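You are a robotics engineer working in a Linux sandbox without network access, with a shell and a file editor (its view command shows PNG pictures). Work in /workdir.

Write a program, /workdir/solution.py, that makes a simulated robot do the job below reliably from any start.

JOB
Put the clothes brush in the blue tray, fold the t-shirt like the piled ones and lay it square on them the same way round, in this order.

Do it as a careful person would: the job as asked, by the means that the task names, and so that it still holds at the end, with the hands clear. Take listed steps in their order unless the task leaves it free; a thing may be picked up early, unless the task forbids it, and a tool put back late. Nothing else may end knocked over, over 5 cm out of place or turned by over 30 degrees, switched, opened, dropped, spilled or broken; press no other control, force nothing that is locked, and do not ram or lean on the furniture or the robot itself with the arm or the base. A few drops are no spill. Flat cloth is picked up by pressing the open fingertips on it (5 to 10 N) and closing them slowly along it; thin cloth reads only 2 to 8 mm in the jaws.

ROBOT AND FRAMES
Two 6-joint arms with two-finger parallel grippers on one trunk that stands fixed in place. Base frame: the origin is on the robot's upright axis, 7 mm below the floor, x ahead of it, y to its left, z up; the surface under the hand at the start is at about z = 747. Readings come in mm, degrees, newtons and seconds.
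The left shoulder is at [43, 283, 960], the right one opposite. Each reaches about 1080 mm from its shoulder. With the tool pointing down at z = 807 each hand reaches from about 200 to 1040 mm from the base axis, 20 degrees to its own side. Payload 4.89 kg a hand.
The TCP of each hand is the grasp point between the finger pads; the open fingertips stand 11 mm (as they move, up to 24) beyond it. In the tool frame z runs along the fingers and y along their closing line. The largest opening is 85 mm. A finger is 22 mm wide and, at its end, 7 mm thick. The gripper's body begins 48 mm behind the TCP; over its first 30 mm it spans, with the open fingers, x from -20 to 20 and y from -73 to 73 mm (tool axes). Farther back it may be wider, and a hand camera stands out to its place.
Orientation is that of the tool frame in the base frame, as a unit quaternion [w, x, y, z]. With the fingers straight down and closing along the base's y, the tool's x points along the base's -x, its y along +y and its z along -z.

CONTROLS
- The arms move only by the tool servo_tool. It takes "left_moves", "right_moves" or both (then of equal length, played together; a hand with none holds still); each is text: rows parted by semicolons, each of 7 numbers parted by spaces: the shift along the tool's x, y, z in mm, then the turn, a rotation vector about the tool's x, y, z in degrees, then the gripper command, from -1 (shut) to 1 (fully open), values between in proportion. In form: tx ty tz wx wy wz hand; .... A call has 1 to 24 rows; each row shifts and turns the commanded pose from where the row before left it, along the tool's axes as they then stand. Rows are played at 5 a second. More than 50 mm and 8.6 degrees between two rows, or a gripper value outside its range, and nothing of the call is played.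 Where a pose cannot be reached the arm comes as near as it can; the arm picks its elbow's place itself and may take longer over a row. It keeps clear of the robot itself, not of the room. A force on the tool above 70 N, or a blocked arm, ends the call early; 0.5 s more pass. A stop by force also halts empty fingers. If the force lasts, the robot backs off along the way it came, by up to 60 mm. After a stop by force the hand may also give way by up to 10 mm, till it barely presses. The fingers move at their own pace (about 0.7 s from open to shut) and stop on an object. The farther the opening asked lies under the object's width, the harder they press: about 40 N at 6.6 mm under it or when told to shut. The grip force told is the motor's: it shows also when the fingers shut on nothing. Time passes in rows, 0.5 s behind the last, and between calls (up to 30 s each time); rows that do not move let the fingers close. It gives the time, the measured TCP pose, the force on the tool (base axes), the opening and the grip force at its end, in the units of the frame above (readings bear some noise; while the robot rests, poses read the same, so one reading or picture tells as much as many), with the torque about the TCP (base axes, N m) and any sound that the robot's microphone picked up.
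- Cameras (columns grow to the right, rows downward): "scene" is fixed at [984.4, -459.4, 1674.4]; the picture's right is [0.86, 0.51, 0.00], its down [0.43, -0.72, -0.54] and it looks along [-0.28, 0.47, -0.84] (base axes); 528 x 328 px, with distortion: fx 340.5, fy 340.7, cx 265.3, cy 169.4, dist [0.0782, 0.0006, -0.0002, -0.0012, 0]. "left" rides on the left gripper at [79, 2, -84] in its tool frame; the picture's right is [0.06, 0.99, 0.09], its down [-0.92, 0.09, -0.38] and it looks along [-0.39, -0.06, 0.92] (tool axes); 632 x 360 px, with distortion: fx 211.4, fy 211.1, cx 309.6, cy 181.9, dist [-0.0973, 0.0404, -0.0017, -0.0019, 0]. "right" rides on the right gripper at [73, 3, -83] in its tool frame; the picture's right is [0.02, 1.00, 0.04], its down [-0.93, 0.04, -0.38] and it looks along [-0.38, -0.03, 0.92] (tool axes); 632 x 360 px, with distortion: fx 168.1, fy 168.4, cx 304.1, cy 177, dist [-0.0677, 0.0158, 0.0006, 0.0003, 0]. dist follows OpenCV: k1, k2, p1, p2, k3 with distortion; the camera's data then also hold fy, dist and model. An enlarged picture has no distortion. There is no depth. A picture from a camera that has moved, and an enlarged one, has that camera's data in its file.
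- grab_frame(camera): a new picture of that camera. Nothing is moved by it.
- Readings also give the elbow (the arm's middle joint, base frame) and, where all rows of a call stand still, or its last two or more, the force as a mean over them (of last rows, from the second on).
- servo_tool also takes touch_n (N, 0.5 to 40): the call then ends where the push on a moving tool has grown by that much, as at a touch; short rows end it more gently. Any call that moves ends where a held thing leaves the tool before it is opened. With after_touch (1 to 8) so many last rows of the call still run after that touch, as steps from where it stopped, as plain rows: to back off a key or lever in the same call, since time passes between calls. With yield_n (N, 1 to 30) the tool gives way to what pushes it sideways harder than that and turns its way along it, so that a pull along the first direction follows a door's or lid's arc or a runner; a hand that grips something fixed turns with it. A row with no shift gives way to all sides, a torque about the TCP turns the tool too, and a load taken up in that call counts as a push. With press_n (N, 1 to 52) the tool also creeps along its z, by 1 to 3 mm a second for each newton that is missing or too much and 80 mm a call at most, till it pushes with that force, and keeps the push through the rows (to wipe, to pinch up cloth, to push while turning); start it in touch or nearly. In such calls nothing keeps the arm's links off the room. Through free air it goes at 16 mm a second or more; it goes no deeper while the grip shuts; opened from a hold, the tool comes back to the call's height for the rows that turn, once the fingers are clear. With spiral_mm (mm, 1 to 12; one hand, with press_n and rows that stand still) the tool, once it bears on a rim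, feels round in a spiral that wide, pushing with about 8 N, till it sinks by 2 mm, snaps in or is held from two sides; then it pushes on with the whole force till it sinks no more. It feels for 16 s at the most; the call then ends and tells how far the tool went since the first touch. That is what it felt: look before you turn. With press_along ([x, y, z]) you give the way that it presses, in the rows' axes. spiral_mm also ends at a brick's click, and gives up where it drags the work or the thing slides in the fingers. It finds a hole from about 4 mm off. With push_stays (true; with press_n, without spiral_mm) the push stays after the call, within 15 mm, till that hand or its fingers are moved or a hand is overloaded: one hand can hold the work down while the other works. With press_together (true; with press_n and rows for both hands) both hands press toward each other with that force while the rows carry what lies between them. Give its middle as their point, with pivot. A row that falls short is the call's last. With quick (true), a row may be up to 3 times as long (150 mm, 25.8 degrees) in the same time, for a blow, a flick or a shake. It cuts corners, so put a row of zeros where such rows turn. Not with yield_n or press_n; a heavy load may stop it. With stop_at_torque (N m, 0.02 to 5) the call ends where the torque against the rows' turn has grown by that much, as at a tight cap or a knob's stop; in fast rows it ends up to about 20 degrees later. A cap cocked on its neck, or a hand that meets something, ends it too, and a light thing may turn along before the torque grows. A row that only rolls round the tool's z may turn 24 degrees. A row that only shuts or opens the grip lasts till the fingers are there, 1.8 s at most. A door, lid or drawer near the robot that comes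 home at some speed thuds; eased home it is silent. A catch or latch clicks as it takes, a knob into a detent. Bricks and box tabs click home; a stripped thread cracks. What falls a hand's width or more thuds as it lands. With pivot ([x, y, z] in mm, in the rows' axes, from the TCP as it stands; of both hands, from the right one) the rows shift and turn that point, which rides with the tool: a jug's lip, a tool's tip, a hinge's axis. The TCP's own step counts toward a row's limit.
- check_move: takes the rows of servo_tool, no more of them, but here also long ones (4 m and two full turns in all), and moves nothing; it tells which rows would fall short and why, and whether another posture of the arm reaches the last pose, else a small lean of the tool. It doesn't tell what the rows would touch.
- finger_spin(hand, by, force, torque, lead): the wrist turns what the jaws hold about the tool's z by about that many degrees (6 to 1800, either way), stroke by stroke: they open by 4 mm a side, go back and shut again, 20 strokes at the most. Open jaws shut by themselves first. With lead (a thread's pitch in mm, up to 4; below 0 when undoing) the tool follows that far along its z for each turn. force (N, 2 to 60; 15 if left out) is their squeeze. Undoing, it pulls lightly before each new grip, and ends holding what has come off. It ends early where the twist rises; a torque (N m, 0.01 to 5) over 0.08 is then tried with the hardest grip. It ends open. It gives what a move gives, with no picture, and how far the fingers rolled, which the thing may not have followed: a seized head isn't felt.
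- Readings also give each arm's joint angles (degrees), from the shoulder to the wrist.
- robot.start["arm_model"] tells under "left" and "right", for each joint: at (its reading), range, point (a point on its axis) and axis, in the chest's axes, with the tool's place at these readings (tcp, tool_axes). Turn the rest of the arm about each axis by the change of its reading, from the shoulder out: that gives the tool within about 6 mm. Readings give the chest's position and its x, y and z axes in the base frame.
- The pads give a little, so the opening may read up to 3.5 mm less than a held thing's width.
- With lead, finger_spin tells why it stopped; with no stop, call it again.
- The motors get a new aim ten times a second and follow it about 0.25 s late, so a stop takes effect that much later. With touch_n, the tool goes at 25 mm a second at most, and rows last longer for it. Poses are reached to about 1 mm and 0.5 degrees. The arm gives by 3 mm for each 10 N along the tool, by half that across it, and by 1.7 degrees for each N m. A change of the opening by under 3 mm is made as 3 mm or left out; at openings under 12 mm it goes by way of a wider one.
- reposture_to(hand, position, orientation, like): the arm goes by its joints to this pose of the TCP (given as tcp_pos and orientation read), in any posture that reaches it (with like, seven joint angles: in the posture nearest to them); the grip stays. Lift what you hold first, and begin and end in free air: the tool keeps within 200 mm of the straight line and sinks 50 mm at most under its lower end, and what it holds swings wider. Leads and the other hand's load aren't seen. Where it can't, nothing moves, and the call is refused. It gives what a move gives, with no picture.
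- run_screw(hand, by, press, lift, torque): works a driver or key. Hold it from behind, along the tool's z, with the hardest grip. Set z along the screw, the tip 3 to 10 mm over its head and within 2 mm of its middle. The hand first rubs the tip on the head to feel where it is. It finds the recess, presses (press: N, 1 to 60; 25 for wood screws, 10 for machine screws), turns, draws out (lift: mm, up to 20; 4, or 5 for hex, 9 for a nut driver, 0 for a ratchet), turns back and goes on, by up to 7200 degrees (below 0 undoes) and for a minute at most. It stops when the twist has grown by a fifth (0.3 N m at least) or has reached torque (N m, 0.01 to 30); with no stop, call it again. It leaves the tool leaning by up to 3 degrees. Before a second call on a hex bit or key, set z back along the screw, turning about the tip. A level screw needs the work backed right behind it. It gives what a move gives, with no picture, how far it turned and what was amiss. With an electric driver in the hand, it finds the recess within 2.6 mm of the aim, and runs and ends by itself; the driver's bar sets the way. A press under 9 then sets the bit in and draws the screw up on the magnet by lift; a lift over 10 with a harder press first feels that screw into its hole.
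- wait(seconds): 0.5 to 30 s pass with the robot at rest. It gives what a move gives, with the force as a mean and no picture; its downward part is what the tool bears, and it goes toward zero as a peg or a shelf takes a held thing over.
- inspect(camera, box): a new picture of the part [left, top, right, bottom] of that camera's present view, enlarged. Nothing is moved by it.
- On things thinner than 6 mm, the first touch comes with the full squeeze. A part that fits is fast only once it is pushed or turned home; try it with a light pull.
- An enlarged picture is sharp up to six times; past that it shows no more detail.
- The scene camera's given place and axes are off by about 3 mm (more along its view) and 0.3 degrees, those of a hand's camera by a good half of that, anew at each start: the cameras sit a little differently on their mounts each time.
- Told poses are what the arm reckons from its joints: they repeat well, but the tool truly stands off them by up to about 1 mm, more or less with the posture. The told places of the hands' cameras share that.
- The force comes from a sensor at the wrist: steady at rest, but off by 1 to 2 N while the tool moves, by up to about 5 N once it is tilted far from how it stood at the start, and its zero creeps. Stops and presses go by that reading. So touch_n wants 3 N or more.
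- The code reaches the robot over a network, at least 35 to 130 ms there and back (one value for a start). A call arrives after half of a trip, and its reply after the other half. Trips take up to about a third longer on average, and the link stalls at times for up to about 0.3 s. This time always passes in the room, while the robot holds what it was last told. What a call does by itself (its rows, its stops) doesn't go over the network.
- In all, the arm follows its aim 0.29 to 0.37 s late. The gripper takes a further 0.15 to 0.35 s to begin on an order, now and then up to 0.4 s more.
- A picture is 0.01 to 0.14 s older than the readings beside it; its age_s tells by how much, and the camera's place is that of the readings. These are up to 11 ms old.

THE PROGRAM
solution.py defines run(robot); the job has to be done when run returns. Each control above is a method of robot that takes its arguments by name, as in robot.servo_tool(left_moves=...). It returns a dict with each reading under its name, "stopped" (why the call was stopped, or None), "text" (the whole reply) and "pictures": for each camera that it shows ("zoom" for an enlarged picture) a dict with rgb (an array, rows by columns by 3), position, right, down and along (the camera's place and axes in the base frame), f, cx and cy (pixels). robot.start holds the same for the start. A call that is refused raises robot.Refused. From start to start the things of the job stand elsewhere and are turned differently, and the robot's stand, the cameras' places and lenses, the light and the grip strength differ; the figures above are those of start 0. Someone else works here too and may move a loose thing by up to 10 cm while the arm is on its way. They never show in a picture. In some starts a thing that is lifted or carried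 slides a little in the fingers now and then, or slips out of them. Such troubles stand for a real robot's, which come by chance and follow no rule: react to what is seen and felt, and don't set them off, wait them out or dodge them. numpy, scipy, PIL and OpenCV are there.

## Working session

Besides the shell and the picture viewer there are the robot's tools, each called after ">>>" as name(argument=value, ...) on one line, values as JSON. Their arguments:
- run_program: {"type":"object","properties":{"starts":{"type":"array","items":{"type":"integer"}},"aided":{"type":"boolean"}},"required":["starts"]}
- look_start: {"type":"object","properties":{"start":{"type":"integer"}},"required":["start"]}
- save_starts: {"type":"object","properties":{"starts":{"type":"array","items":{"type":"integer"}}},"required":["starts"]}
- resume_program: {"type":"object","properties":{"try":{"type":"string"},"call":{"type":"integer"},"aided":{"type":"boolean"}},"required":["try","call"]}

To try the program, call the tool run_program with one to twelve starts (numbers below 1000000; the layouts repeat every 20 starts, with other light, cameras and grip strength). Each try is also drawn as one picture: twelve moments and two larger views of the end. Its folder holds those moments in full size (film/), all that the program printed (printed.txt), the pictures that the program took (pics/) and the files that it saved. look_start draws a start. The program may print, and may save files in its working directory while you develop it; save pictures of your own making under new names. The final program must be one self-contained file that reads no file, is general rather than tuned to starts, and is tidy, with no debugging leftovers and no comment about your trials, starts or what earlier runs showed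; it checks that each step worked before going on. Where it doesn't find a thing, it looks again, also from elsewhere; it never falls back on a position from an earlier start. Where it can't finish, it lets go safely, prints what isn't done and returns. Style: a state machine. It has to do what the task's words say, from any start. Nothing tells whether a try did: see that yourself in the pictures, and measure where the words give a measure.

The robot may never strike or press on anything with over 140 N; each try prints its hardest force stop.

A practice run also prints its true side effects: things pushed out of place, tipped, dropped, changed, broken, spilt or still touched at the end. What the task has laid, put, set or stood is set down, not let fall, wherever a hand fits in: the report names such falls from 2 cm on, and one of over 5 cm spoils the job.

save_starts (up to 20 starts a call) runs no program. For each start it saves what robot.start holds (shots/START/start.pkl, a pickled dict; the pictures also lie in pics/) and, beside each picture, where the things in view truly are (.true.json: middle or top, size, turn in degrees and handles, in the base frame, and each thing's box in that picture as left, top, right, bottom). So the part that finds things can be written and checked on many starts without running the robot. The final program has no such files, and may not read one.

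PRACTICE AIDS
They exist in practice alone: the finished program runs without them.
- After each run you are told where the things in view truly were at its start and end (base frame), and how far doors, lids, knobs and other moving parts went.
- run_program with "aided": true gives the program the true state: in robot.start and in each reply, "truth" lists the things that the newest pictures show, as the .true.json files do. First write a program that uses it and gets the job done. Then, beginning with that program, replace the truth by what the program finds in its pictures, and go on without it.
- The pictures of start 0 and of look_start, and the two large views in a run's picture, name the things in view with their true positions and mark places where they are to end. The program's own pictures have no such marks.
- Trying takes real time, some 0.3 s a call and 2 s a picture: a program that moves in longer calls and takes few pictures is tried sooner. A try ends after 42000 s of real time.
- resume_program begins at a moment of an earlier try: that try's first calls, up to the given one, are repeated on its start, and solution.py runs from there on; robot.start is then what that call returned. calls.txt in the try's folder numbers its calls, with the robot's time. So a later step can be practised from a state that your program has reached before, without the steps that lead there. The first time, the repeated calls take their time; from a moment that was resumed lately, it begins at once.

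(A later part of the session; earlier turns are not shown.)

```bash
cd /workdir; cat src/d_see.py
```

```text
# ---------------------------------------------------------------- pictures

def project(camera, points):
    """Columns and rows of these points in a camera's picture; far outside where it can't see them."""
    ray = points - camera["position"]
    depth = ray @ camera["along"]
    x, y = (ray @ camera[axis] / np.maximum(depth, 1.0) for axis in ("right", "down"))
    r = np.minimum(x * x + y * y, 9.0)
    valid = (depth > 1) & (r < 9)
    if camera.get("dist") is not None:
        k1, k2, p1, p2, k3 = camera["dist"]
        valid &= 1 + 3 * k1 * r + 5 * k2 * r ** 2 + 7 * k3 * r ** 3 > 0.2
        gain = 1 + k1 * r + k2 * r ** 2 + k3 * r ** 3
        x, y = (x * gain + 2 * p1 * x * y + p2 * (r + 2 * x * x),
                y * gain + 2 * p2 * x * y + p1 * (r + 2 * y * y))
    return (np.where(valid, camera["f"] * x + camera["cx"], -1e3),
            np.where(valid, camera.get("fy", camera["f"]) * y + camera["cy"], -1e3))


def ramp(value, low, high):
    return np.clip((value - low) / (high - low), 0, 1).astype(np.float32)


def disc(radius):
    return cv2.getStructuringElement(cv2.MORPH_ELLIPSE, (2 * int(radius) + 1,) * 2)


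class View:
    """A hand camera's picture, sorted into colour layers against the table's own colour."""

    def __init__(self, picture, pose):
        self.camera, self.pose = picture, pose
        log = np.log(cv2.GaussianBlur(np.float32(picture["rgb"]), (0, 0), 0.7) + 6)
        red, green, light = log[..., 0] - log[..., 1], log[..., 1] - log[..., 2], log[..., :2].mean(-1)
        plain = (np.abs(red + green) < 0.35) & (light > np.percentile(light, 90) - 1.2)
        if plain.mean() > 0.03:
            red, green = red - np.median(red[plain]), green - np.median(green[plain])
        hue = np.degrees(np.arctan2(green, red))
        cloth = (green > 0.45) & (hue > 58) & (hue < 100)
        strength, tone = (np.median(green[cloth]), np.median(hue[cloth])) if cloth.mean() > 0.01 else (0.8, 72)
        self.layers = {
            "yellow": ramp(green / strength, 0.22, 0.72) * ramp(hue, tone - 20, tone - 10),
            "brown": ramp(red, 0.1, 0.24) * ramp(red, 0.85, 0.7) * ramp(hue, 6, 14) * ramp(hue, tone - 9, tone - 17),
            "blue": ramp(-red - green, 0.14, 0.28),
            "light": np.float32(light),
        }
        self.layers["near brown"] = cv2.dilate(cv2.erode(self.layers["brown"], disc(3)), disc(7))

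    def hidden(self, points):
        """Which of these points the camera's own hand covers."""
        eye = (self.camera["position"] - self.pose.pos) @ self.pose.rot
        ray = np.float32((points - self.camera["position"]) @ self.pose.rot)
        slope_x, slope_y = (ray[..., i] / np.maximum(ray[..., 2], 1.0) for i in (0, 1))
        half, tip = self.pose.gap / 2, tip_length(self.pose.gap)
        hidden = slope_x < -1.3
        for z in np.arange(tip + 3, -56, -8):
            inner = np.interp(z, [-50, tip - 36], [0, half - 4])
            outer = np.interp(z, [-35, tip - 25, tip], [78, half + 22, half + 13])
            y = np.abs(eye[1] + slope_y * (z - eye[2]))
            hidden |= (np.abs(eye[0] + slope_x * (z - eye[2])) < 16) & (y > inner) & (y < outer)
        return hidden

    def read(self, layer, points):
        """The layer's values at these points, and whether each is in the picture."""
        image = self.layers[layer]
        u, v = project(self.camera, points)
        inside = (u > 1) & (v > 1) & (u < image.shape[1] - 2) & (v < image.shape[0] - 2)
        return ndimage.map_coordinates(image, [v, u], order=1, mode="nearest"), inside

    def sample(self, layer, points):
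        values, inside = self.read(layer, points)
        if layer == "blue":
            inside &= self.read("near brown", points)[0] < 0.5
        return values, inside & ~self.hidden(points)


class Chart:
    """A level grid in a frame, for looking at the views from straight above."""

    def __init__(self, frame, along, across, cell):
        self.frame, self.cell = frame, cell
        self.a, self.b = np.meshgrid(np.arange(along[0], along[1] + 1e-6, cell),
                                     np.arange(across[0], across[1] + 1e-6, cell), indexing="ij")
        self.points = frame.at(self.a, self.b)

    def layer(self, views, name):
        """The layer, mostly from the steepest view of each cell, and which cells are seen at all."""
        total, weights = np.zeros(self.a.shape), np.zeros(self.a.shape)
        for view in views:
            values, seen = view.sample(name, self.points)
            ray = view.camera["position"] - self.points
            weight = seen * (ray[..., 2] / np.linalg.norm(ray, axis=-1)) ** 24
            total, weights = total + weight * values, weights + weight
        return np.float32(total / np.maximum(weights, 1e-30)), weights > 0

    def filled(self, polygon):
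        cells = (np.asarray(polygon) - [self.a[0, 0], self.b[0, 0]])[:, ::-1] / self.cell
        return cv2.fillPoly(np.zeros(self.a.shape, np.uint8), [np.int32(np.round(cells * 16))], 1, shift=4) > 0

    def opened(self, mask, radius):
        return cv2.morphologyEx(np.uint8(mask), cv2.MORPH_OPEN, disc(radius / self.cell)) > 0

    def grown(self, mask, radius):
        return cv2.dilate(np.uint8(mask), disc(radius / self.cell)) > 0

    def pieces(self, mask, least_area):
        """The connected parts of a mask, the largest first."""
        _, labels, stats, _ = cv2.connectedComponentsWithStats(np.uint8(mask))
        areas = stats[1:, cv2.CC_STAT_AREA] * self.cell ** 2
        return [labels == i + 1 for i in np.argsort(-areas) if areas[i] >= least_area]

    def rectangle(self, mask):
        """The smallest rectangle round a mask: its frame (along its length), length and width."""
        (a, b), (length, width), yaw = cv2.minAreaRect(np.float32(np.c_[self.a[mask], self.b[mask]]))
        if length < width:
            length, width, yaw = width, length, yaw + 90
        return self.frame.moved(a, b, yaw=yaw), length + self.cell / 2, width + self.cell / 2


def work_chart(height, cell, near=None, reach=220):
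    """A chart round a place, or else of all that the hands can reach."""
    if near is None:
        return Chart(Frame(0, 0, height), (120, 1120), (-760, 760), cell)
    return Chart(Frame(near[0], near[1], height), (-reach, reach), (-reach, reach), cell)


def best_match(chart, image, radius, pattern, yaws):
    """The frame in which a pattern (a function of a turned chart) matches the image best."""
    radius = chart.cell * round(radius / chart.cell)
    patch = Chart(Frame(0, 0, 0), (-radius, radius), (-radius, radius), chart.cell)
    found = []
    for yaw in yaws:
        score = cv2.filter2D(np.float32(image), -1, np.float32(pattern(patch, yaw)),
                             borderType=cv2.BORDER_CONSTANT)
        cell = np.unravel_index(score.argmax(), score.shape)
        found.append((score[cell], chart.a[cell], chart.b[cell], yaw))
    _, a, b, yaw = max(found)
    return chart.frame.moved(a, b, yaw=yaw)


def match_outline(views, layer, chart, outline, yaws, within=True):
    """Roughly where a shape of this colour lies, `within` a part of the chart."""
    middle = (outline.min(0) + outline.max(0)) / 2

    def pattern(patch, yaw):
        shape = patch.filled(Frame(0, 0, 0, yaw).at(*(outline - middle).T)[:, :2])
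        return 2.0 * shape - patch.grown(shape, 24)

    values, seen = chart.layer(views, layer)
    radius = np.linalg.norm(outline - middle, axis=1).max() + 24
    return best_match(chart, (2 * values * within - 0.8) * seen, radius, pattern, yaws).moved(*-middle)


def fit_outline(views, layer, frame, outline, free_height=False, slack=2.0):
    """Settle an outline on the colour edges. Gives its frame and the part of it that is confirmed."""
    spots, normals = [], []
    for p, q in zip(outline, np.roll(outline, -1, axis=0)):
        count = int(np.linalg.norm(q - p) / 10)
        spots += [p + (q - p) * (i + 0.5) / count for i in range(count)]
        normals += [unit([p[1] - q[1], q[0] - p[0]])] * count
    spots, normals = np.array(spots), np.array(normals)
    confirmed = 0.0
    for reach, scale in ((28, 5.0), (16, slack), (14, slack)):
        steps = np.arange(-reach, reach + 1.0)
        lines = frame.at(*np.moveaxis(spots[:, None] + steps[:, None] * normals[:, None], -1, 0))
        index, edges, eyes = [], [], []
        for view in views:
            values, seen = view.sample(layer, lines)
            values = ndimage.uniform_filter1d(values, 3, axis=1)
            falls = (values[:, :-1] >= 0.5) & (values[:, 1:] < 0.5) & seen[:, :-1] & seen[:, 1:]
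            for i in np.flatnonzero(falls.any(1)):
                j = min(np.flatnonzero(falls[i]), key=lambda j: abs(j - reach))
                index.append(i)
                edges.append(lines[i, j:j + 2].mean(0))
                eyes.append(view.camera["position"])
        if len(index) < 12:
            return frame, 0.0
        index, eyes = np.array(index), np.array(eyes)
        rays, height = np.array(edges) - eyes, frame.origin[2]

        def misfit(p):
            z = p[3] if free_height else height
            hits = eyes + rays * ((z - eyes[:, 2]) / rays[:, 2])[:, None]
            return ((Frame(p[0], p[1], z, p[2]).local(hits) - spots[index]) * normals[index]).sum(1)

        guess = [*frame.origin[:2], frame.yaw] + [height] * free_height
        fit = optimize.least_squares(misfit, guess, loss="cauchy", f_scale=scale, x_scale="jac", max_nfev=25)
        frame = Frame(*fit.x[:2], fit.x[3] if free_height else height, fit.x[2])
        confirmed = len(set(index[np.abs(fit.fun) < 3 + slack])) / len(spots)
    return frame, confirmed


def box_outline(size):
    return np.array([(-1, 1), (1, 1), (1, -1), (-1, -1)]) * size[:2] / 2


def shirt_outline(folded):
    """The shirt's outline with these sides (1 left, -1 right) folded under."""
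    outline = []
    for side in (1, -1):
        half = HALF_OUTLINE
        if side in folded:
            half = [(0, HEM_PINCH[1]), (470, SHOULDER_PINCH[1])] + [p for p in half if p[1] < SHOULDER_PINCH[1]]
        outline += [(a, side * b) for a, b in half][::side]
    return np.array(outline, float)


def off_pile(chart, pile, margin=0.0):
    return (np.abs(pile.local(chart.points)) > FOLDED / 2 + margin).any(-1)


def find_shirt(views, table, folded=(), near=None, pile=None, free_height=False):
    """The shirt's frame, at the middle of its hem and on the table, or None."""
    outline, lift = shirt_outline(folded), 8 if len(folded) == 2 else 4
    chart = work_chart(table + lift, 8, near, 440)
    frame = match_outline(views, "yellow", chart, outline, range(-60, 61, 4), pile is None or off_pile(chart, pile))
    frame, confirmed = fit_outline(views, "yellow", frame, outline, free_height, 6 if len(folded) == 2 else 2)
    return frame.moved(height=-lift) if confirmed > 0.3 else None


def find_tray(views, table, near=None):
    """The tray's frame, at its middle and on the table, or None."""
    outline, lift = box_outline(TRAY), 0.8 * TRAY[2]
    chart = work_chart(table + lift, 8 if near is None else 5, near, 260)
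    frame = match_outline(views, "blue", chart, outline, range(0, 180, 5))
    frame, confirmed = fit_outline(views, "blue", frame, outline, slack=6)
    return frame.moved(height=-lift) if confirmed > 0.4 else None


def find_brush(views, table, near=None):
    """The brush's frame, at its middle and on what it lies on, or None."""
    lift = 0.8 * BRUSH[2]
    chart = work_chart(table + lift, 4 if near is None else 2, near, 200)
    brown, _ = chart.layer(views, "brown")
    found = []
    for piece in chart.pieces(chart.opened(brown > 0.5, 6), 1800):
        frame, length, width = chart.rectangle(piece)
        fill = piece.sum() * chart.cell ** 2 / (length * width)
        if 115 < length < 175 and 15 < width < 75 and fill > 0.7:
            found.append((abs(length - BRUSH[0]) + abs(width - BRUSH[1]), frame.moved(height=-lift)))
    return min(found, key=lambda f: f[0])[1] if found else None


def lies_there(view, brush):
    """Whether a close picture shows the brush on this frame, with room for the fingers beside it."""
    chart = Chart(brush.moved(height=0.9 * BRUSH[2]), (-52, 52), (-52, 52), 4)
    brown, seen = chart.layer([view], "brown")
    on, beside = seen & (np.abs(chart.b) < 14), seen & (np.abs(chart.b) > 34)
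    return (brown[on] > 0.5).sum() > 0.85 * on.sum() and (brown[beside] > 0.5).sum() <= 0.1 * beside.sum()


def bare_area(views, layer, frame, outline, margin):
    """The largest patch (mm2) well inside an outline where close pictures don't show its colour."""
    chart = Chart(frame, *zip(outline.min(0) - 8, outline.max(0) + 8), 3)
    values, seen = chart.layer(views, layer)
    covered = ndimage.binary_fill_holes((values > 0.5) | ~seen)
    bare = chart.opened(~covered & ~chart.grown(~chart.filled(outline), margin), 3)
    return max((piece.sum() for piece in chart.pieces(bare, 0)), default=0) * chart.cell ** 2


def print_pattern(a, b, blur):
    """How dark the chest print is at these places round the chest point."""
    return sum(dark * ramp(np.minimum(a - a0, a1 - a), -blur, blur) * ramp(np.minimum(b - b0, b1 - b), -blur, blur)
               for a0, a1, b0, b1, dark in PRINT)


def find_print(views, height, near=None, apart_from=None):
    """The frame of a folded shirt's top, by its chest print: at its middle, along to the collar; or None."""
    chart = work_chart(height, 4, near)
    yellow, light = (chart.layer(views, name)[0] for name in ("yellow", "light"))
    cloth = cv2.morphologyEx(yellow, cv2.MORPH_CLOSE, disc(6)) > 0.5
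    dark = np.minimum(cv2.morphologyEx(light, cv2.MORPH_BLACKHAT, disc(6)), 0.9) * ~chart.grown(~cloth, 8)
    if apart_from is not None:
        dark *= np.linalg.norm((chart.points - apart_from)[..., :2], axis=-1) > 170

    def pattern(patch, yaw):
        a, b = np.moveaxis(Frame(0, 0, 0, yaw).local(patch.points), -1, 0)
        field = (a > -112) & (a < 30) & (np.abs(b) < 62)
        shape = print_pattern(a, b, 4)
        return (shape - shape[field].mean()) * field

    frame = best_match(chart, dark, 128, pattern, range(0, 360, 8))
    a, b = (g.ravel() for g in np.meshgrid(np.arange(-108, 28, 2.5), np.arange(-60, 61, 2.5)))
    shape = print_pattern(a, b, 2.5)
    usable = [(v, v.sample("light", frame.at(a, b))[1]) for v in views]
    usable = [(view, seen) for view, seen in usable if seen.mean() > 0.8]
    if not usable:
        return None

    def unlikeness(p):
        points = Frame(*p).at(a, b)
        return np.mean([np.corrcoef(view.read("light", points[seen])[0], shape[seen])[0, 1]
                        for view, seen in usable])

    guess = np.array([*frame.origin, frame.yaw])
    fit = optimize.minimize(unlikeness, guess, method="Nelder-Mead", options={
        "initial_simplex": np.vstack([guess, guess + np.diag([4, 4, 8, 4])]), "xatol": 0.2, "fatol": 1e-3})
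    return Frame(*fit.x) if fit.fun < -0.6 and abs(fit.x[2] - height) < 45 else None


Flap = namedtuple("Flap", "crease tip depth area")


def find_flaps(views, shirt, folded=()):
    """The parts that are missing from the shirt's outline because they are turned over, the deepest first.

    Each has the frame of its crease (along: outward), and the place where its tip belongs.
    """
    chart = Chart(shirt.moved(height=8), (-20, 520), (-300, 300), 3)
    yellow, seen = chart.layer(views, "yellow")
    cloth = ndimage.binary_fill_holes(yellow > 0.5)
    whole = chart.filled(shirt_outline(folded))
    flaps = []
    for piece in chart.pieces(chart.opened(whole & seen & ~cloth, 6), 500):
        border = chart.grown(piece, 6) & cloth
        if border.sum() < 8:
            continue
        line = np.float32(np.c_[chart.a[border], chart.b[border]])
        da, db, a, b = cv2.fitLine(line, cv2.DIST_HUBER, 0, 0.01, 0.01).ravel()
        cells = np.c_[chart.a[piece], chart.b[piece]]
        out = np.array([db, -da]) * np.sign((cells.mean(0) - [a, b]) @ [db, -da])
        beyond = (cells - [a, b]) @ out
        depth = beyond.max()
        tip = cells[beyond > depth - 5].mean(0)
        crease = shirt.moved(*(tip - out * ((tip - [a, b]) @ out)), yaw=heading(out))
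        flaps.append(Flap(crease, shirt.at(*tip), depth, piece.sum() * chart.cell ** 2))
    return sorted(flaps, key=lambda flap: -flap.depth)


def sticking_out(views, shirt, side, pile):
    """How much of the shirt (mm2) lies well beyond the fold line on this side."""
    line = SHOULDER_PINCH[1] + 28
    chart = Chart(shirt.moved(height=8), (-20, 520), sorted((side * line, side * (line + 60))), 3)
    beyond = (chart.layer(views, "yellow")[0] > 0.5) & off_pile(chart, pile, 40)
    return chart.opened(beyond, 3).sum() * chart.cell ** 2


def top_layer(views, pile):
    """The places (along, across) that are covered by the pile with what lies on it."""
    chart = Chart(pile.moved(height=16), (-190, 190), (-190, 190), 2)
    pieces = chart.pieces(chart.opened(chart.layer(views, "yellow")[0] > 0.5, 4), 0)
    return np.c_[chart.a[pieces[0]], chart.b[pieces[0]]] if pieces else np.zeros((1, 2))
```

```bash
cd /workdir; cat src/e_plan.py src/f_eyes.py
```

```text
# ---------------------------------------------------------------- plans

def easiest_first(*choices):
    """All combinations of these choices, those made of early entries first."""
    ranked = itertools.product(*(list(enumerate(choice)) for choice in choices))
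    return [[value for _, value in mix] for mix in sorted(ranked, key=lambda mix: sum(i for i, _ in mix))]


def brush_pose(place, yaw, lean, height=0.0, gap=WIDE_OPEN):
    """A hand round the back of a brush that lies `height` above this place."""
    rot = leaned(tool_down(yaw), direction(yaw), lean)
    return Pose(place.at(height=BRUSH_GRIP + height), rot, gap)


def plan_brush(body, brush, goal, hands=HANDS):
    """Stations for one hand: round the brush, above it, above the goal, at the goal."""
    def plans():
        for lean, hand, pick, put in itertools.product((0, 10, -10, 20, -20, 28, -28), hands, (0, 180), (0, 180)):
            pick, put = wrap(brush.yaw, 180) + pick, wrap(goal.yaw, 180) + put
            yield [{hand: brush_pose(place, yaw, lean, height)} for place, yaw, height in
                   ((brush, pick, 0), (brush, pick, CARRY_HIGH), (goal, put, CARRY_HIGH), (goal, put, 0))]

    return body.choose(plans())


def plan_carry(body, hand, begin, end, pile, table):
    """Stations that carry the brush low round the pile to above `end`, or else high over it."""
    def clear(a, b):
        for part in np.linspace(0, 1, 16):
            pose = between(a, b, part)
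            along = unit(np.cross(pose.rot[:, 1], UP))
            spots = pile.local(pose.pos + np.outer([-0.5, 0, 0.5], BRUSH[0] * along))
            if np.linalg.norm(np.maximum(np.abs(spots) - FOLDED / 2, 0), axis=1).min() < 58:
                return False
        return True

    def plans():
        halfway = between(begin, end, 0.5)
        corners = [halfway.pos] + [end.pos + [ahead, -np.sign(end.pos[1] - begin.pos[1]) * 280, 0]
                                   for ahead in (-50, 0, 50)]
        for height, corner, other_way in itertools.product((CARRY_LOW, CARRY_HIGH), corners, (0, 180)):
            way = [begin, Pose((begin.pos + corner) / 2, turn(UP, other_way) @ halfway.rot, 0),
                   end._replace(pos=corner), end]
            way = [Pose(np.array([*p.pos[:2], table + BRUSH_GRIP + height]), p.rot, 0) for p in way]
            if height == CARRY_HIGH or all(map(clear, way, way[1:])):
                yield [{hand: pose} for pose in way]

    return body.choose(plans(), lambda plan: body.room_along(plan) + 10)


def plan_stroke(body, flap):
    """Stations for one hand that strokes a turned-over part back with its shut fingertips."""
    def plans():
        hands = HANDS if flap.tip[1] > 0 else HANDS[::-1]
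        for lean, hand, yaw in itertools.product((0, 10, -10, 20, -20, 30, -30), hands, (90, 270)):
            away = unit((flap.crease.origin - body.base[hand]) * [1, 1, 0])
            rot = leaned(tool_down(flap.crease.yaw + yaw), away, lean)
            yield [{hand: tips_at(flap.crease.at(a, 0, STROKE), rot, 0), OTHER[hand]: parked(OTHER[hand])}
                   for a in (-flap.depth - 15, flap.depth + 5)]

    return body.choose(plans())


def plan_side_fold(body, shirt, side):
    """Stations for both hands: on the fold line, with it lifted, and with it laid down again."""
    own = "left" if side > 0 else "right"
    path = ((0, CLOTH + 1), (SIDE_LIFT - 10, SIDE_LIFT), (0, CLOTH + 3))

    def plans():
        for far, sideways in itertools.product((own, OTHER[own]), (0, 5)):
            for far_lean, near_lean, swing in easiest_first((0, 8, 16, 24, 30), (0, 8, -8, 16, -16, 24, -24),
                                                            (0, 15, 30)):
                plan = []
                for i, (inward, height) in enumerate(path):
                    station = {}
                    for hand, (a, b), lean in ((far, SHOULDER_PINCH, far_lean), (OTHER[far], HEM_PINCH, near_lean)):
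                        rot = leaned(tool_down(shirt.yaw), shirt.along, lean)
                        tilt = swing if i == 1 else sideways * (hand != own)
                        rot = leaned(rot, -SIDE[hand] * shirt.across, tilt)
                        station[hand] = tips_at(shirt.at(a, side * (b - inward), height), rot, 0 if i else PINCH_GAP)
                    plan.append(station)
                yield plan

    return body.choose(plans())


def facing_hands(frame, a, b, height, gap, inward, swings):
    """The hands at either side of a frame's middle line, closing along it, with their cameras outward."""
    station = {}
    for hand, lean, swing in zip(HANDS, inward, swings):
        side = SIDE[hand]
        rot = leaned(leaned(tool_down(frame.yaw - 90 * side), -side * frame.across, lean), frame.along, swing)
        station[hand] = tips_at(frame.at(a, side * b, height), rot, gap)
    return station


def swing_pairs(*swings):
    return [pair for pair in easiest_first(swings, swings) if abs(pair[0] - pair[1]) <= 30]


def plan_cross_fold(body, strip, pile):
    """Stations for both hands: across the strip, up until it hangs, over the pile, and laid down on it."""
    line, apart = CROSS_PINCH
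    way_up = PEEL + [(PEEL[-1][0], pile.origin[2] - strip.origin[2] + HANG + 35)]
    free, laid = swing_pairs(0, 15, -15, 30, 45, 60), swing_pairs(10, 20, 0, 30, -10, 40, -20, -30, -40)
    stops = [(strip, line, apart, 2 * CLOTH + 2, STRIP_GAP, [(0, 0)]),
             *((strip, line + ahead, apart, height, 0, free) for ahead, height in way_up),
             (pile, LANDING, apart, HANG + 35, 0, free), (pile, LAID_AT, apart, LAID_HEIGHT, 0, laid)]

    def plans():
        for inward in easiest_first((22, 14, 30, 6, -2), (26, 34, 42)):
            yield [body.choose([facing_hands(*stop, inward, pair)] for pair in swings)[0] for *stop, swings in stops]

    return body.choose(plans())


def plan_pat(body, pile, along):
    """Stations for both hands that pat the sides of the pile's top layer in: beside it, and against it."""
    def plans():
        for swings, inward in itertools.product(swing_pairs(0, 10, -10, 20, -20),
                                                easiest_first((10, 0, 20, -10), (15, 25, 35, 45))):
            yield [facing_hands(pile, along, b, PAT_HEIGHT, PAT_GAP, inward, swings) for b in (PAT_FROM, PAT_TO)]

    return body.choose(plans())


# ---------------------------------------------------------------- looking

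class Eyes:
    """Brings the hands' cameras over a place and takes their pictures."""

    CLEAR_ANGLE = 31.0  # from the tool's axis to where the fingers come into the picture

    def __init__(self, robot, arms):
        self.robot, self.arms, self.mounts = robot, arms, {}
        for hand in HANDS:
            picture, pose = robot.start["pictures"][hand], arms.measured(hand)
            self.mounts[hand] = {**picture, "position": (picture["position"] - pose.pos) @ pose.rot,
                                 **{axis: picture[axis] @ pose.rot for axis in ("right", "down", "along")}}

    def viewpoint(self, hand, eye, target, reach):
        """The pose with the camera at `eye` that shows `reach` before and behind the target."""
        mount = self.mounts[hand]
        top = np.degrees(np.arctan2(-mount["along"][0], mount["along"][2]) - np.arctan(mount["cy"] / mount["f"]))
        near, far = np.degrees(np.arctan2(target[0] - eye[0] + np.array([-reach, reach]), eye[2] - target[2]))
        lean = min((near + far - top - self.CLEAR_ANGLE) / 2, near - top - 2)
        rot = leaned(tool_down(), direction(0), lean)
        return Pose(np.asarray(eye, float) - rot @ mount["position"], rot, WIDE_OPEN)

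    def take(self, hand, target=None, reach=None):
        """A picture from where the hand is, enlarged round the target if that gains detail."""
        mount, pose = self.mounts[hand], self.arms.measured(hand)
        if target is not None:
            camera = {**mount, "position": pose.pos + pose.rot @ mount["position"],
                      **{axis: pose.rot @ mount[axis] for axis in ("right", "down", "along")}}
            u, v = project(camera, Frame(*target).at(*np.meshgrid(*np.outer(np.ones(2) * reach, [-1, 0, 1]))))
            rows, columns = mount["rgb"].shape[:2]
            box = [int(np.clip(value, 0, limit)) for value, limit in
                   ((u.min(), columns), (v.min(), rows), (u.max(), columns), (v.max(), rows))]
            if u.min() > -500 and 30 < box[2] - box[0] < 0.8 * columns and 30 < box[3] - box[1] < 0.8 * rows:
                return View(self.robot.inspect(camera=hand, box=box)["pictures"]["zoom"], pose)
        return View(self.robot.grab_frame(camera=hand)["pictures"][hand], pose)

    def look_with_both(self, target, reach, height, apart=170):
        """Pictures of a place from either side above it."""
        def plans():
            for back, inward, lower in easiest_first((50, 120, 190, 260, 330, -20), (1, 0.75, 0.5, 0.25, 0),
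                                                     (0, 50, 100)):
                yield [{hand: self.viewpoint(hand, [target[0] - back, inward * target[1] + apart * SIDE[hand],
                                                    target[2] + height - lower], target, np.min(reach))
                        for hand in HANDS}]

        self.arms.travel(self.arms.body.choose(plans())[0])
        return [self.take(hand, target, reach) for hand in HANDS]

    def look_with_one(self, target, reach, height):
        """A picture of a place from above it, by the hand on that side."""
        hand = "left" if target[1] > 0 else "right"
        plans = ([{hand: self.viewpoint(hand, target + [-back, 0, height], target, reach),
                   OTHER[hand]: parked(OTHER[hand])}] for back in (30, 100, -30, 170, -90, 240))
        self.arms.travel(self.arms.body.choose(plans)[0])
        return [self.take(hand, target, reach)]
```

```bash
cd /workdir; cat src/g_job.py
```

```text
# ---------------------------------------------------------------- the job

class Job:
    """The state machine: each state is a method that returns the next one, the last one None."""

    SURVEY_SPOTS = [(560, 50), (720, 250), (560, -200), (720, -100), (480, 350), (380, 0)]
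    MOST_SETBACKS = 8

    def __init__(self, robot):
        self.robot = robot
        self.arms = Arms(robot)
        self.body = self.arms.body
        self.eyes = Eyes(robot, self.arms)
        self.note_table(747.0)
        self.views = []
        self.shirt = self.brush = self.tray = self.pile = self.flap = self.plan = self.brush_goal = None
        self.folded, self.stroked, self.tries = [], [], Counter()
        self.side, self.pat_at, self.way_back = -1, PAT_AT, []
        self.to_do = ["put the brush in the tray", "fold the t-shirt", "lay it square on the pile"]
        self.resume = self.survey

    def run(self):
        state = self.survey
        while state:
            try:
                state = state()
            except (Setback, self.robot.Refused) as setback:
                print(f"{state.__name__}: {setback}")
                if not self.may_try("recover", self.MOST_SETBACKS):
                    raise Failure("too many steps went wrong") from setback
                self.body.wanted += 12 * isinstance(setback, TooTight)
                state = self.recover

    # ---- helpers

    def note_table(self, height):
        self.table, self.body.floor = height, height + TRAVEL_HEIGHT

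    def may_try(self, what, most):
        self.tries[what] += 1
        return self.tries[what] <= most

    def search(self, name, finder, views):
        """Look for a thing in the given views, then from one survey spot after the other."""
        found = finder(views) if views else None
        for x, y in self.SURVEY_SPOTS:
            if found is None:
                self.views = self.eyes.look_with_both(np.array([x, y, self.table]), (350, 700), 590, 250)
                found = finder(self.views)
        if found is None:
            raise Failure(f"I can't find the {name}")
        return found

    def locate(self, name, finder, last_seen):
        """Look closely at where a thing was last seen; if it isn't there, search for it and look closely again."""
        for _ in range(3):
            if last_seen is None:
                last_seen = self.search(name, lambda views: finder(views, None), self.views)
            found = finder(self.eyes.look_with_one(last_seen.origin, 170, 380), last_seen.origin)
            if found is not None and np.linalg.norm(last_seen.local(found.origin)) < 50:
                return found
            last_seen, self.views = found, []
        raise Failure(f"I can't make out the {name}")

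    def find_pile(self, views, near):
        chest = find_print(views, self.pile.origin[2] if self.pile else self.table + 58, near, self.shirt.at(340))
        return chest and chest.moved(*PILED_MIDDLE)

    def note_pile(self, pile):
        self.pile, height = pile, max(pile.origin[2] - self.table, 40)
        self.body.avoid("pile", pile.moved(height=-height), [*FOLDED, height + 5])

    def feel(self, above):
        """The height at which shut fingertips meet something below this station, or None."""
        hand = next(iter(above))
        self.arms.travel(above)
        touched = self.arms.touch({hand: shifted(above[hand], -70 * UP)}, step=3)
        height = tips_of(self.arms.measured(hand))[2]
        self.arms.move(above)
        return height if touched else None

    def approach(self, plan):
        """Hover over a plan's beginning, and make sure that the arms can follow it."""
        if self.body.room_for(plan) < ROOM / 3:
            raise Setback("that is out of the arms' reach")
        self.arms.travel(lifted(plan[0], 40))
        if self.arms.shortfall(plan) > 4 + (self.body.wanted - ROOM) / 3:
            raise TooTight("the arms would fall short")
        return plan

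    def pinch(self, station, force):
        """Pinch up the cloth under both hands, if the shirt still lies where it was seen."""
        views = [self.eyes.take(hand) for hand in HANDS]
        bare = bare_area(views, "yellow", self.shirt.moved(height=CLOTH), shirt_outline(self.folded), 16)
        if bare > 1500 and self.may_try("aim at the shirt", 3):
            raise Setback("the t-shirt is no longer where I aimed")
        self.arms.move(station, step=20)
        for wider in (0, 12):
            gap = station["left"].gap + wider
            self.arms.grip(HANDS, gap, gap, *np.linspace(gap, 0, 2 + int(gap / 18)), press_n=force)
            if all(self.arms.holds(hand) for hand in HANDS):
                return
            self.arms.move({hand: shifted(pose, 6 * UP)._replace(gap=gap + 12) for hand, pose in station.items()})
        raise Setback("the pinch caught no cloth")

    def release(self, hands):
        """Open just enough to let go, and rise."""
        self.way_back, self.body.wanted = [], ROOM
        self.arms.move({hand: self.arms.aim[hand]._replace(gap=min(self.arms.gap(hand) + 24, WIDE_OPEN))
                        for hand in hands})
        self.arms.move(lifted({hand: self.arms.aim[hand] for hand in hands}, 70), step=25)

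    def let_go(self):
        """Set down whatever the hands hold."""
        self.arms.rest()
        way, self.way_back = self.way_back, []
        hands = [hand for hand in HANDS if self.arms.holds(hand)]
        if hands:
            self.arms.play(self.arms.rows(way, 25))
            station = {hand: self.arms.aim[hand] for hand in hands}
            drop = min(tips_of(pose)[2] for pose in station.values()) - self.table - CLOTH
            self.arms.touch(lifted(station, -drop), 5, 5)
            self.release(hands)

    # ---- states: getting to know the place

    def survey(self):
        self.shirt = self.search("t-shirt", lambda views: find_shirt(views, self.table, free_height=True), [])
        self.note_table(self.shirt.origin[2])
        self.note_pile(self.search("pile", lambda views: self.find_pile(views, None), self.views))
        return self.feel_table

    def feel_table(self):
        for b, a in itertools.product((-230, 230), (220, 140, 60)):
            hand, spot = "left" if b > 0 else "right", self.shirt.at(a, b)
            above = {hand: tips_at(spot + 50 * UP, tool_down(), 0), OTHER[hand]: parked(OTHER[hand])}
            chart = work_chart(self.table + 10, 6, spot, 30)
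            taken = any(chart.layer(self.views, name)[0].max() > 0.5 for name in ("yellow", "brown", "blue"))
            if taken or self.body.room(above) < ROOM / 2:
                continue
            height = self.feel(above)
            if height is not None and abs(height - self.table) < 18:
                self.note_table(height)
                self.resume = self.look_for_brush
                return self.look_for_brush
        raise Setback("I can't feel the table")

    # ---- states: the brush

    def look_for_brush(self):
        self.tray = self.locate("tray", lambda views, near: find_tray(views, self.table, near), self.tray)
        self.body.avoid("tray", self.tray, TRAY)
        self.brush = self.locate("brush", lambda views, near: find_brush(views, self.table, near), self.brush)
        corners = self.tray.local(self.brush.at(*box_outline(BRUSH).T))
        if (np.abs(corners) < TRAY[:2] / 2).all():
            self.to_do.pop(0)
            self.resume = self.examine_shirt
            return self.examine_shirt
        return self.aim_at_brush

    def aim_at_brush(self):
        """Hover over the brush until it is seen where the hand is aimed."""
        hands = HANDS
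        for _ in range(4):
            self.brush_goal = "tray"
            self.plan = plan_brush(self.body, self.brush, self.tray, hands)
            if self.body.room_for(self.plan) < ROOM - 10:
                self.brush_goal = "halfway"
                self.plan = plan_brush(self.body, self.brush, self.shirt.moved(200), hands)
            hands = list(self.plan[0])
            self.arms.travel({**self.plan[1], OTHER[hands[0]]: parked(OTHER[hands[0]])})
            aimed, self.brush = self.brush, find_brush([self.eyes.take(hands[0])], self.table, self.brush.origin)
            if self.brush is None:
                raise Setback("the brush isn't under the hand")
            if np.linalg.norm(aimed.local(self.brush.origin)) < 5 and abs(wrap(aimed.yaw - self.brush.yaw, 180)) < 4:
                return self.grasp_brush
        raise Setback("I can't aim at the brush")

    def grasp_brush(self):
        (hand, _), = self.plan[0].items()
        self.arms.move(lifted(self.plan[0], 32), step=25)
        if not lies_there(self.eyes.take(hand), self.brush):
            raise Setback("the brush is no longer where I aimed")
        if self.arms.touch(self.plan[0], 6, 5):
            raise Setback("the fingers met something beside the brush")
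        self.arms.grip([hand], BRUSH[1] + 10, 0, 0)
        if not BRUSH[2] - 8 < self.arms.gap(hand) < BRUSH[1] + 10:
            raise Setback("the brush isn't in the fingers")
        return self.carry_brush

    def carry_brush(self):
        (hand, end), = self.plan[-1].items()
        self.brush = None
        way = plan_carry(self.body, hand, self.arms.aim[hand], end, self.pile, self.table)
        self.arms.move(way[0], step=15)
        self.arms.move(*way[1:], step=35)
        self.way_back = way[::-1]
        if self.brush_goal == "tray":
            bare = bare_area([self.eyes.take(hand)], "blue", self.tray.moved(height=TRAY[2] - 5), box_outline(TRAY), 10)
            if bare > 1000 and self.may_try("aim at the tray", 2):
                raise Setback("the tray is no longer where I aimed")
        return self.set_brush_down

    def set_brush_down(self):
        (hand, end), = self.plan[-1].items()
        touched = self.arms.holds(hand) and self.arms.touch({hand: shifted(end, -10 * UP)._replace(gap=0)}, 5, 3)
        if not self.arms.holds(hand):
            raise Setback("the brush has left the fingers")
        if not touched or self.arms.measured(hand).pos[2] > end.pos[2] + TRAY[2] - 8:
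            raise Setback("the brush hasn't come down where it should")
        self.release([hand])
        self.brush = Frame(*end.pos[:2], self.table)
        return self.look_for_brush

    # ---- states: the shirt

    def examine_shirt(self):
        self.views = self.eyes.look_with_both(self.shirt.at(250), (285, 330), 600)
        self.shirt = self.search("t-shirt", lambda views: find_shirt(views, self.table, self.folded,
                                                                     self.shirt.at(250), self.pile), self.views)
        if not self.folded:
            for self.flap in find_flaps(self.views, self.shirt):
                falls_open = self.flap.area < 3500 and abs(self.shirt.local(self.flap.crease.origin)[1]) > 125
                if not falls_open and sum(np.linalg.norm(self.flap.tip - tip) < 70 for tip in self.stroked) < 2:
                    return self.stroke_flap
        for self.side in (-1, 1):
            if self.side not in self.folded or sticking_out(self.views, self.shirt, self.side, self.pile) > 1200:
                return self.fold_side
        return self.examine_pile

    def stroke_flap(self):
        if not self.may_try("stroke", 6):
            raise Failure("the t-shirt won't lie flat")
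        self.stroked.append(self.flap.tip)
        begin, end = self.approach(plan_stroke(self.body, self.flap))
        self.arms.move(begin, step=15)
        self.arms.move(end, step=20)
        return self.examine_shirt

    def fold_side(self):
        on_line, raised, laid = self.approach(plan_side_fold(self.body, self.shirt, self.side))
        if not self.may_try("side fold", 7):
            raise Failure("a side of the t-shirt won't stay folded")
        self.pinch(on_line, 7)
        self.folded, self.way_back = list({*self.folded, self.side}), [lifted(laid, 10)]
        self.arms.move(raised, step=35)
        self.arms.move(laid, step=30)
        self.release(HANDS)
        return self.examine_shirt

    def examine_pile(self):
        pile = self.locate("pile", self.find_pile, self.pile)
        hand = "left" if pile.origin[1] > 0 else "right"
        height = self.feel({hand: tips_at(pile.at(height=55), tool_down(), 0), OTHER[hand]: parked(OTHER[hand])})
        if height is None:
            raise Setback("I can't feel the pile")
        self.note_pile(Frame(*pile.origin[:2], height, pile.yaw))
        return self.lift_strip

    def lift_strip(self):
        self.plan = self.approach(plan_cross_fold(self.body, self.shirt, self.pile))
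        across, *way_up, over_pile, _ = self.plan
        self.pinch(across, 8)
        self.arms.move(*way_up, step=25)
        self.arms.move(over_pile, step=30)
        return self.lay_strip

    def lay_strip(self):
        self.way_back = [self.plan[-3]]
        if not all(self.arms.holds(hand) for hand in HANDS):
            raise Setback("the t-shirt has left the fingers")
        pile = self.find_pile([self.eyes.take(hand) for hand in HANDS], self.pile.origin)
        if pile and max(np.linalg.norm(self.pile.local(pile.origin)), 2 * abs(wrap(pile.yaw - self.pile.yaw))) > 12:
            self.note_pile(Frame(*pile.origin[:2], self.pile.origin[2], pile.yaw))
            self.plan = plan_cross_fold(self.body, self.shirt, self.pile)
        over_pile, laid = self.plan[-2:]
        self.way_back, self.resume = [laid], self.check_pile
        self.body.floor = self.pile.origin[2] + TRAVEL_HEIGHT - 10
        self.arms.move(over_pile, lifted(over_pile, -43), laid, step=20)
        self.arms.touch(lifted(laid, 5 - LAID_HEIGHT), 4, 4)
        self.release(HANDS)
        return self.pat_sides

    def pat_sides(self):
        beside, against = self.approach(plan_pat(self.body, self.pile, self.pat_at))
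        if self.arms.touch(beside, 5, 5):
            raise Setback("the fingers met something beside the pile")
        self.arms.touch(against, 12, 5)
        self.arms.move(lifted(beside, 3), step=12)
        return self.check_pile

    def check_pile(self):
        for height in (380, 480):
            views = self.eyes.look_with_one(self.pile.origin, 180, height)
            chest = find_print(views, self.pile.origin[2] + 22, self.pile.origin)
            if chest:
                break
        else:
            raise Failure("the t-shirt's front doesn't show on the pile")
        places = top_layer(views, self.pile)
        overhang = np.abs(places) - FOLDED / 2
        if overhang[:, 1].max() > 14 and self.may_try("pat", 2):
            self.pat_at = np.clip(places[overhang[:, 1] > overhang[:, 1].max() - 3, 0].mean(), -75, 60)
            return self.pat_sides
        if overhang.max() > NEAT:
            raise Failure("the t-shirt hangs over the pile's edge")
        self.to_do.pop(0)
        if np.abs(self.pile.local(chest.origin)).max() > NEAT or abs(wrap(chest.yaw - self.pile.yaw)) > 10:
            raise Failure("the t-shirt lies askew on the pile")
        self.to_do.pop(0)
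        self.resume = self.finish
        return self.finish

    def finish(self):
        self.arms.travel({hand: parked(hand) for hand in HANDS})

    def recover(self):
        self.let_go()
        self.views = []
        return self.resume


def run(robot):
    job = Job(robot)
    try:
        job.run()
    except Failure as failure:
        print(f"Stopped: {failure}. Not done: {', '.join(job.to_do)}.")
        try:
            job.let_go()
            job.finish()
        except (Setback, robot.Refused) as setback:
            print(f"The hands may not be clear: {setback}")
```

```bash
cd /workdir; cat dev/hook.py dev/full.py dev/var.py dev/rl.py dev/seq.py; cat build.sh
```

```text
import time as _time, os as _os
START=int(_os.getcwd().split('start')[-1]) if 'start' in _os.getcwd() else -1
class Spy:
    def __init__(s,r): s._r=r; s._t=_time.time(); s._n=0; s.start=r.start; s.Refused=r.Refused; s.f=open('log.txt','w')
    def say(s,*a): print(*a,file=s.f,flush=True)
    def __getattr__(s,name):
        def call(**kw):
            rep=getattr(s._r,name)(**kw); s._n+=1
            opt={k:v for k,v in kw.items() if 'moves' not in k}
            line=f"#{s._n} {name[:5]} {opt or ''} real={_time.time()-s._t:.0f}"
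            if 'left_tcp_pos' in rep and name in('servo_tool','wait'):
                line+=f" t={rep['time']}"+''.join(f" | {h[0]} {rep[h+'_tcp_pos']} F{rep[h+'_contact_force']} g{rep[h+'_finger_gap']}/{rep[h+'_gripper_force']}" for h in HANDS if h+'_moves' in kw or name=='wait').replace(', ',',')
            if name=='check_move':
                if 'short' not in rep['text']: return rep
                line+=' '+rep['text'][:200]
            else: line+=''.join(' '+l for l in rep['text'].splitlines() if 'out of reach' in l or 'sound' in l or 'hear' in l)
            s.say(line,(rep.get('stopped') or '')[:90])
            if name in('inspect','grab_frame'):
                for t in rep.get('truth') or []:
                    if t['name']=='yellow t-shirt': s.say('     T',str({k:v for k,v in t.items() if k not in('name','box','centre')}).replace('.0,',',').replace('.0]',']').replace(', ',',').replace("'",''))
                P=[t for t in rep.get('truth') or [] if t['name']=='folded yellow t-shirt' and 'centre' in t]
                if P: t=max(P,key=lambda t:t['centre'][2]); s.say('     P',*t['centre'][:2],t['foot_top_z'][1],t['yaw'])
            return rep
        return call
def _fr(f): return 'None' if f is None else '(%.0f %.0f %.0f %.1f)'%(*f.origin,f.yaw)
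Frame.__repr__=_fr
def snap(job,c,r):
    pic=job.robot.start['pictures']['scene']; u,v=project(pic,np.asarray(c,float)); k=pic['f']*r/((c-pic['position'])@pic['along'])
    if 10<u<518 and 10<v<318: job.robot.inspect(camera='scene',box=[int(max(0,u-1.4*k)),int(max(0,v-k)),int(min(528,u+1.4*k)),int(min(328,v+k))])
_run=run; PEEK=True
def _wrap(name):
    f=getattr(Job,name)
    def g(self):
        self.robot.say('==',name)
        print('==',name,file=open('notes.txt','a'))
        if name=='check_pile': self.robot.say('@@ top')
        if name=='pat_sides' and PEEK and not self.tries['pat']: self.robot.say('@@ top'); self.eyes.look_with_one(self.pile.origin,180,380)
        if name=='examine_pile' and PEEK: self.robot.say('@@ strip'); snap(self,self.shirt.at(250),260)
        if name=='lay_strip': self.robot.say('@@ over')
        try: return f(self)
        finally:
            self.robot.say('   =>',name,'shirt',self.shirt,'pile',self.pile,'tray',self.tray,'brush',self.brush,'table %.1f'%self.table)
            if name=='stroke_flap': print('stroke',self.shirt.local(self.flap.tip).round().tolist(),round(self.flap.depth))
            if name=='finish':
                self.robot.say('@@ after'); snap(self,self.pile.origin,170); print('real',round(_time.time()-self.robot._t))
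    g.__name__=name; setattr(Job,name,g)
for _n in 'survey feel_table look_for_brush aim_at_brush grasp_brush carry_brush set_brush_down examine_shirt stroke_flap fold_side examine_pile lift_strip lay_strip pat_sides check_pile finish recover'.split(): _wrap(_n)
def run(robot): _run(Spy(robot))
def _log(name,fmt):
    f=globals()[name]
    def g(*a,**k):
        r=f(*a,**k); print('   ~',name,fmt(r),file=open('notes.txt','a')); return r
    globals()[name]=g
_log('bare_area',int); _log('sticking_out',int); _log('find_print',repr); _log('top_layer',lambda p:(p.min(0),p.max(0)))
_log('find_flaps',lambda F:[(round(f.depth),int(f.area)) for f in F]); _log('fit_outline',lambda r:(r[0],round(r[1],2)))
_V={421:(45,70),425:(55,70),430:(45,70),431:(55,70),433:(45,80),428:(55,80),429:(45,80),435:(55,80),437:(65,80),438:(50,60),423:(50,60),422:(65,80)}[START]
CROSS_PINCH=(245,_V[0]); STRIP_GAP=_V[1]; HANG=222+(70-STRIP_GAP)/2; LAID_AT=-90-(70-STRIP_GAP)/2
# load views of a run by state
from sol import *
import geo,glob,os,re,json
def run_views(d):
    files=sorted(f for f in glob.glob(d+'/pics/*.png') if not os.path.basename(f).startswith('000'))
    s=int(d.split('start')[-1]); out=[]; i=0; state=None; k=0
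    C=lambda q:np.array([q['right'],q['down'],q['along']]).T
    gap={'left':85.,'right':85.}; pos={}; mount={}
    for l in open(d+'/log.txt'):
        if l.startswith('=='): state=l.split()[1]; k+=1
        for h in HANDS:
            m=re.search(r'\| '+h[0]+r' (\[.*?\]) F.*? g([-0-9.]+)/',l)
            if m: gap[h]=float(m[2]); pos[h]=np.array(eval(m[1]))
        m=re.match(r"#\d+ (inspe|grab_) \{'camera': '(\w+)'",l)
        if m:
            f=files[i]; i+=1; h=m[2]
            if h=='scene': continue
            def mk(f=f,h=h,g=gap[h],P=pos.get(h)):
                p=geo.loadpic(f); p0=geo.loadpic(f'{d}/pics/000_{h}.png'); return View(p,Pose(P,C(p)@C(p0).T@tool_down(),g))
            out.append((state,k,f,mk))
    return out
def runs(*pre): return [d for a in pre for d in sorted(glob.glob(f'/workdir/runs/{a}*'),key=lambda d:int(d.split('start')[-1]))]
def num(d): return int(d.split('start')[-1])
# usage: seq.py RUNPREFIX... : every top view (hand camera above the pile) rectified + following scene zoom
import sys,glob,os,cv2,numpy as np
sys.path.insert(0,'/workdir/dev')
from ev import *
def rect(top,F,label):
    A,B=np.meshgrid(np.arange(160,-160,-1.),np.arange(150,-150,-1.),indexing='ij')
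    u,v=geo.project(top,F.at(A,B,14)); im=cv2.remap(top['rgb'],u.astype('f4'),v.astype('f4'),1)
    lg=np.log(cv2.GaussianBlur(im.astype('f4'),(0,0),1)+6); g=lg[...,1]-lg[...,2]
    m=g>(np.median(g[100:220,60:240])+np.median(g[:,:6]))/2
    from scipy import ndimage
    m=ndimage.binary_fill_holes(m); lab,n=ndimage.label(m); m=lab==lab[160,150]
    prof=' '.join('%d:%d..%d'%(a,B[160-a][m[160-a]].min(),B[160-a][m[160-a]].max()) for a in(-100,-50,0,40,75) if m[160-a].any())
    print('  ',label,'a %d..%d b %d..%d |'%(A[m].min(),A[m].max(),B[m].min(),B[m].max()),prof)
    im=np.clip(im*(215/np.percentile(im[m][:,0],80)),0,255).astype('u1')
    for k,c in ((0,(0,0,255)),(25,(255,0,0))): cv2.rectangle(im,(150-108-k,160-122-k),(150+108+k,160+122+k),c,1)
    cv2.putText(im,label,(3,12),0,.45,(255,255,255),1); return im
if __name__=='__main__':
  tiles=[]
  for d in [d for a in sys.argv[2:] for d in sorted(glob.glob(f'/workdir/runs/{a}*'),key=lambda d:int(d.split('start')[-1]))]:
    s=int(d.split('start')[-1]); F=pile_of(d,s); tag=None
    L=lambda q:'(%d %d %d)'%(*F.local(q).round(),q[2]-F.origin[2])
    files=sorted(f for f in glob.glob(d+'/pics/*.png') if not os.path.basename(f).startswith('000')); i=-1
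    lines=open(d+'/log.txt').read().splitlines()
    n=sum(1 for l in lines if re.match(r'#\d+ (inspe|grab_)',l)); files=files[len(files)-n:]
    for k,l in enumerate(lines):
        if l.startswith('@@'): tag=l.split()[1]
        if re.match(r'#\d+ (inspe|grab_)',l):
            i+=1
            if tag and tag in sys.argv[1].split(','):
                p=geo.loadpic(files[i])
                if tag=='top':
                    tiles.append(rect(p,F,f'{s} {i}'))
                    if k+1<len(lines) and lines[k+1].startswith('     T'):
                        t=ast.literal_eval(re.sub(r'([a-z_]+):',r'"\1":',lines[k+1][7:])); print('      cor',*map(L,t['corners']),'neck',L(t['neck']),'top',round(t['top_z']-F.origin[2]))
                else:
                    z=p['rgb']; h,w=z.shape[:2]; c=min(h,w); z=cv2.resize(z[h//2-c//2:h//2+c//2,w//2-int(c*.47):w//2+int(c*.47)],(300,320),interpolation=cv2.INTER_AREA).copy()
                    cv2.putText(z,f'{s} {tag}',(3,12),0,.45,(255,0,0),1); tiles.append(z)
            tag=None
  n=min(6,len(tiles))
  while len(tiles)%n: tiles.append(tiles[0]*0)
  cv2.imwrite('/workdir/dev/sheet.png',np.vstack([np.hstack(tiles[i:i+n]) for i in range(0,len(tiles),n)])[:,:,::-1])
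#!/bin/bash
cd /workdir; cat src/[a-z]_*.py > dev/sol.py; cat dev/sol.py "$@" > solution.py; python3 -m py_compile solution.py && date
```

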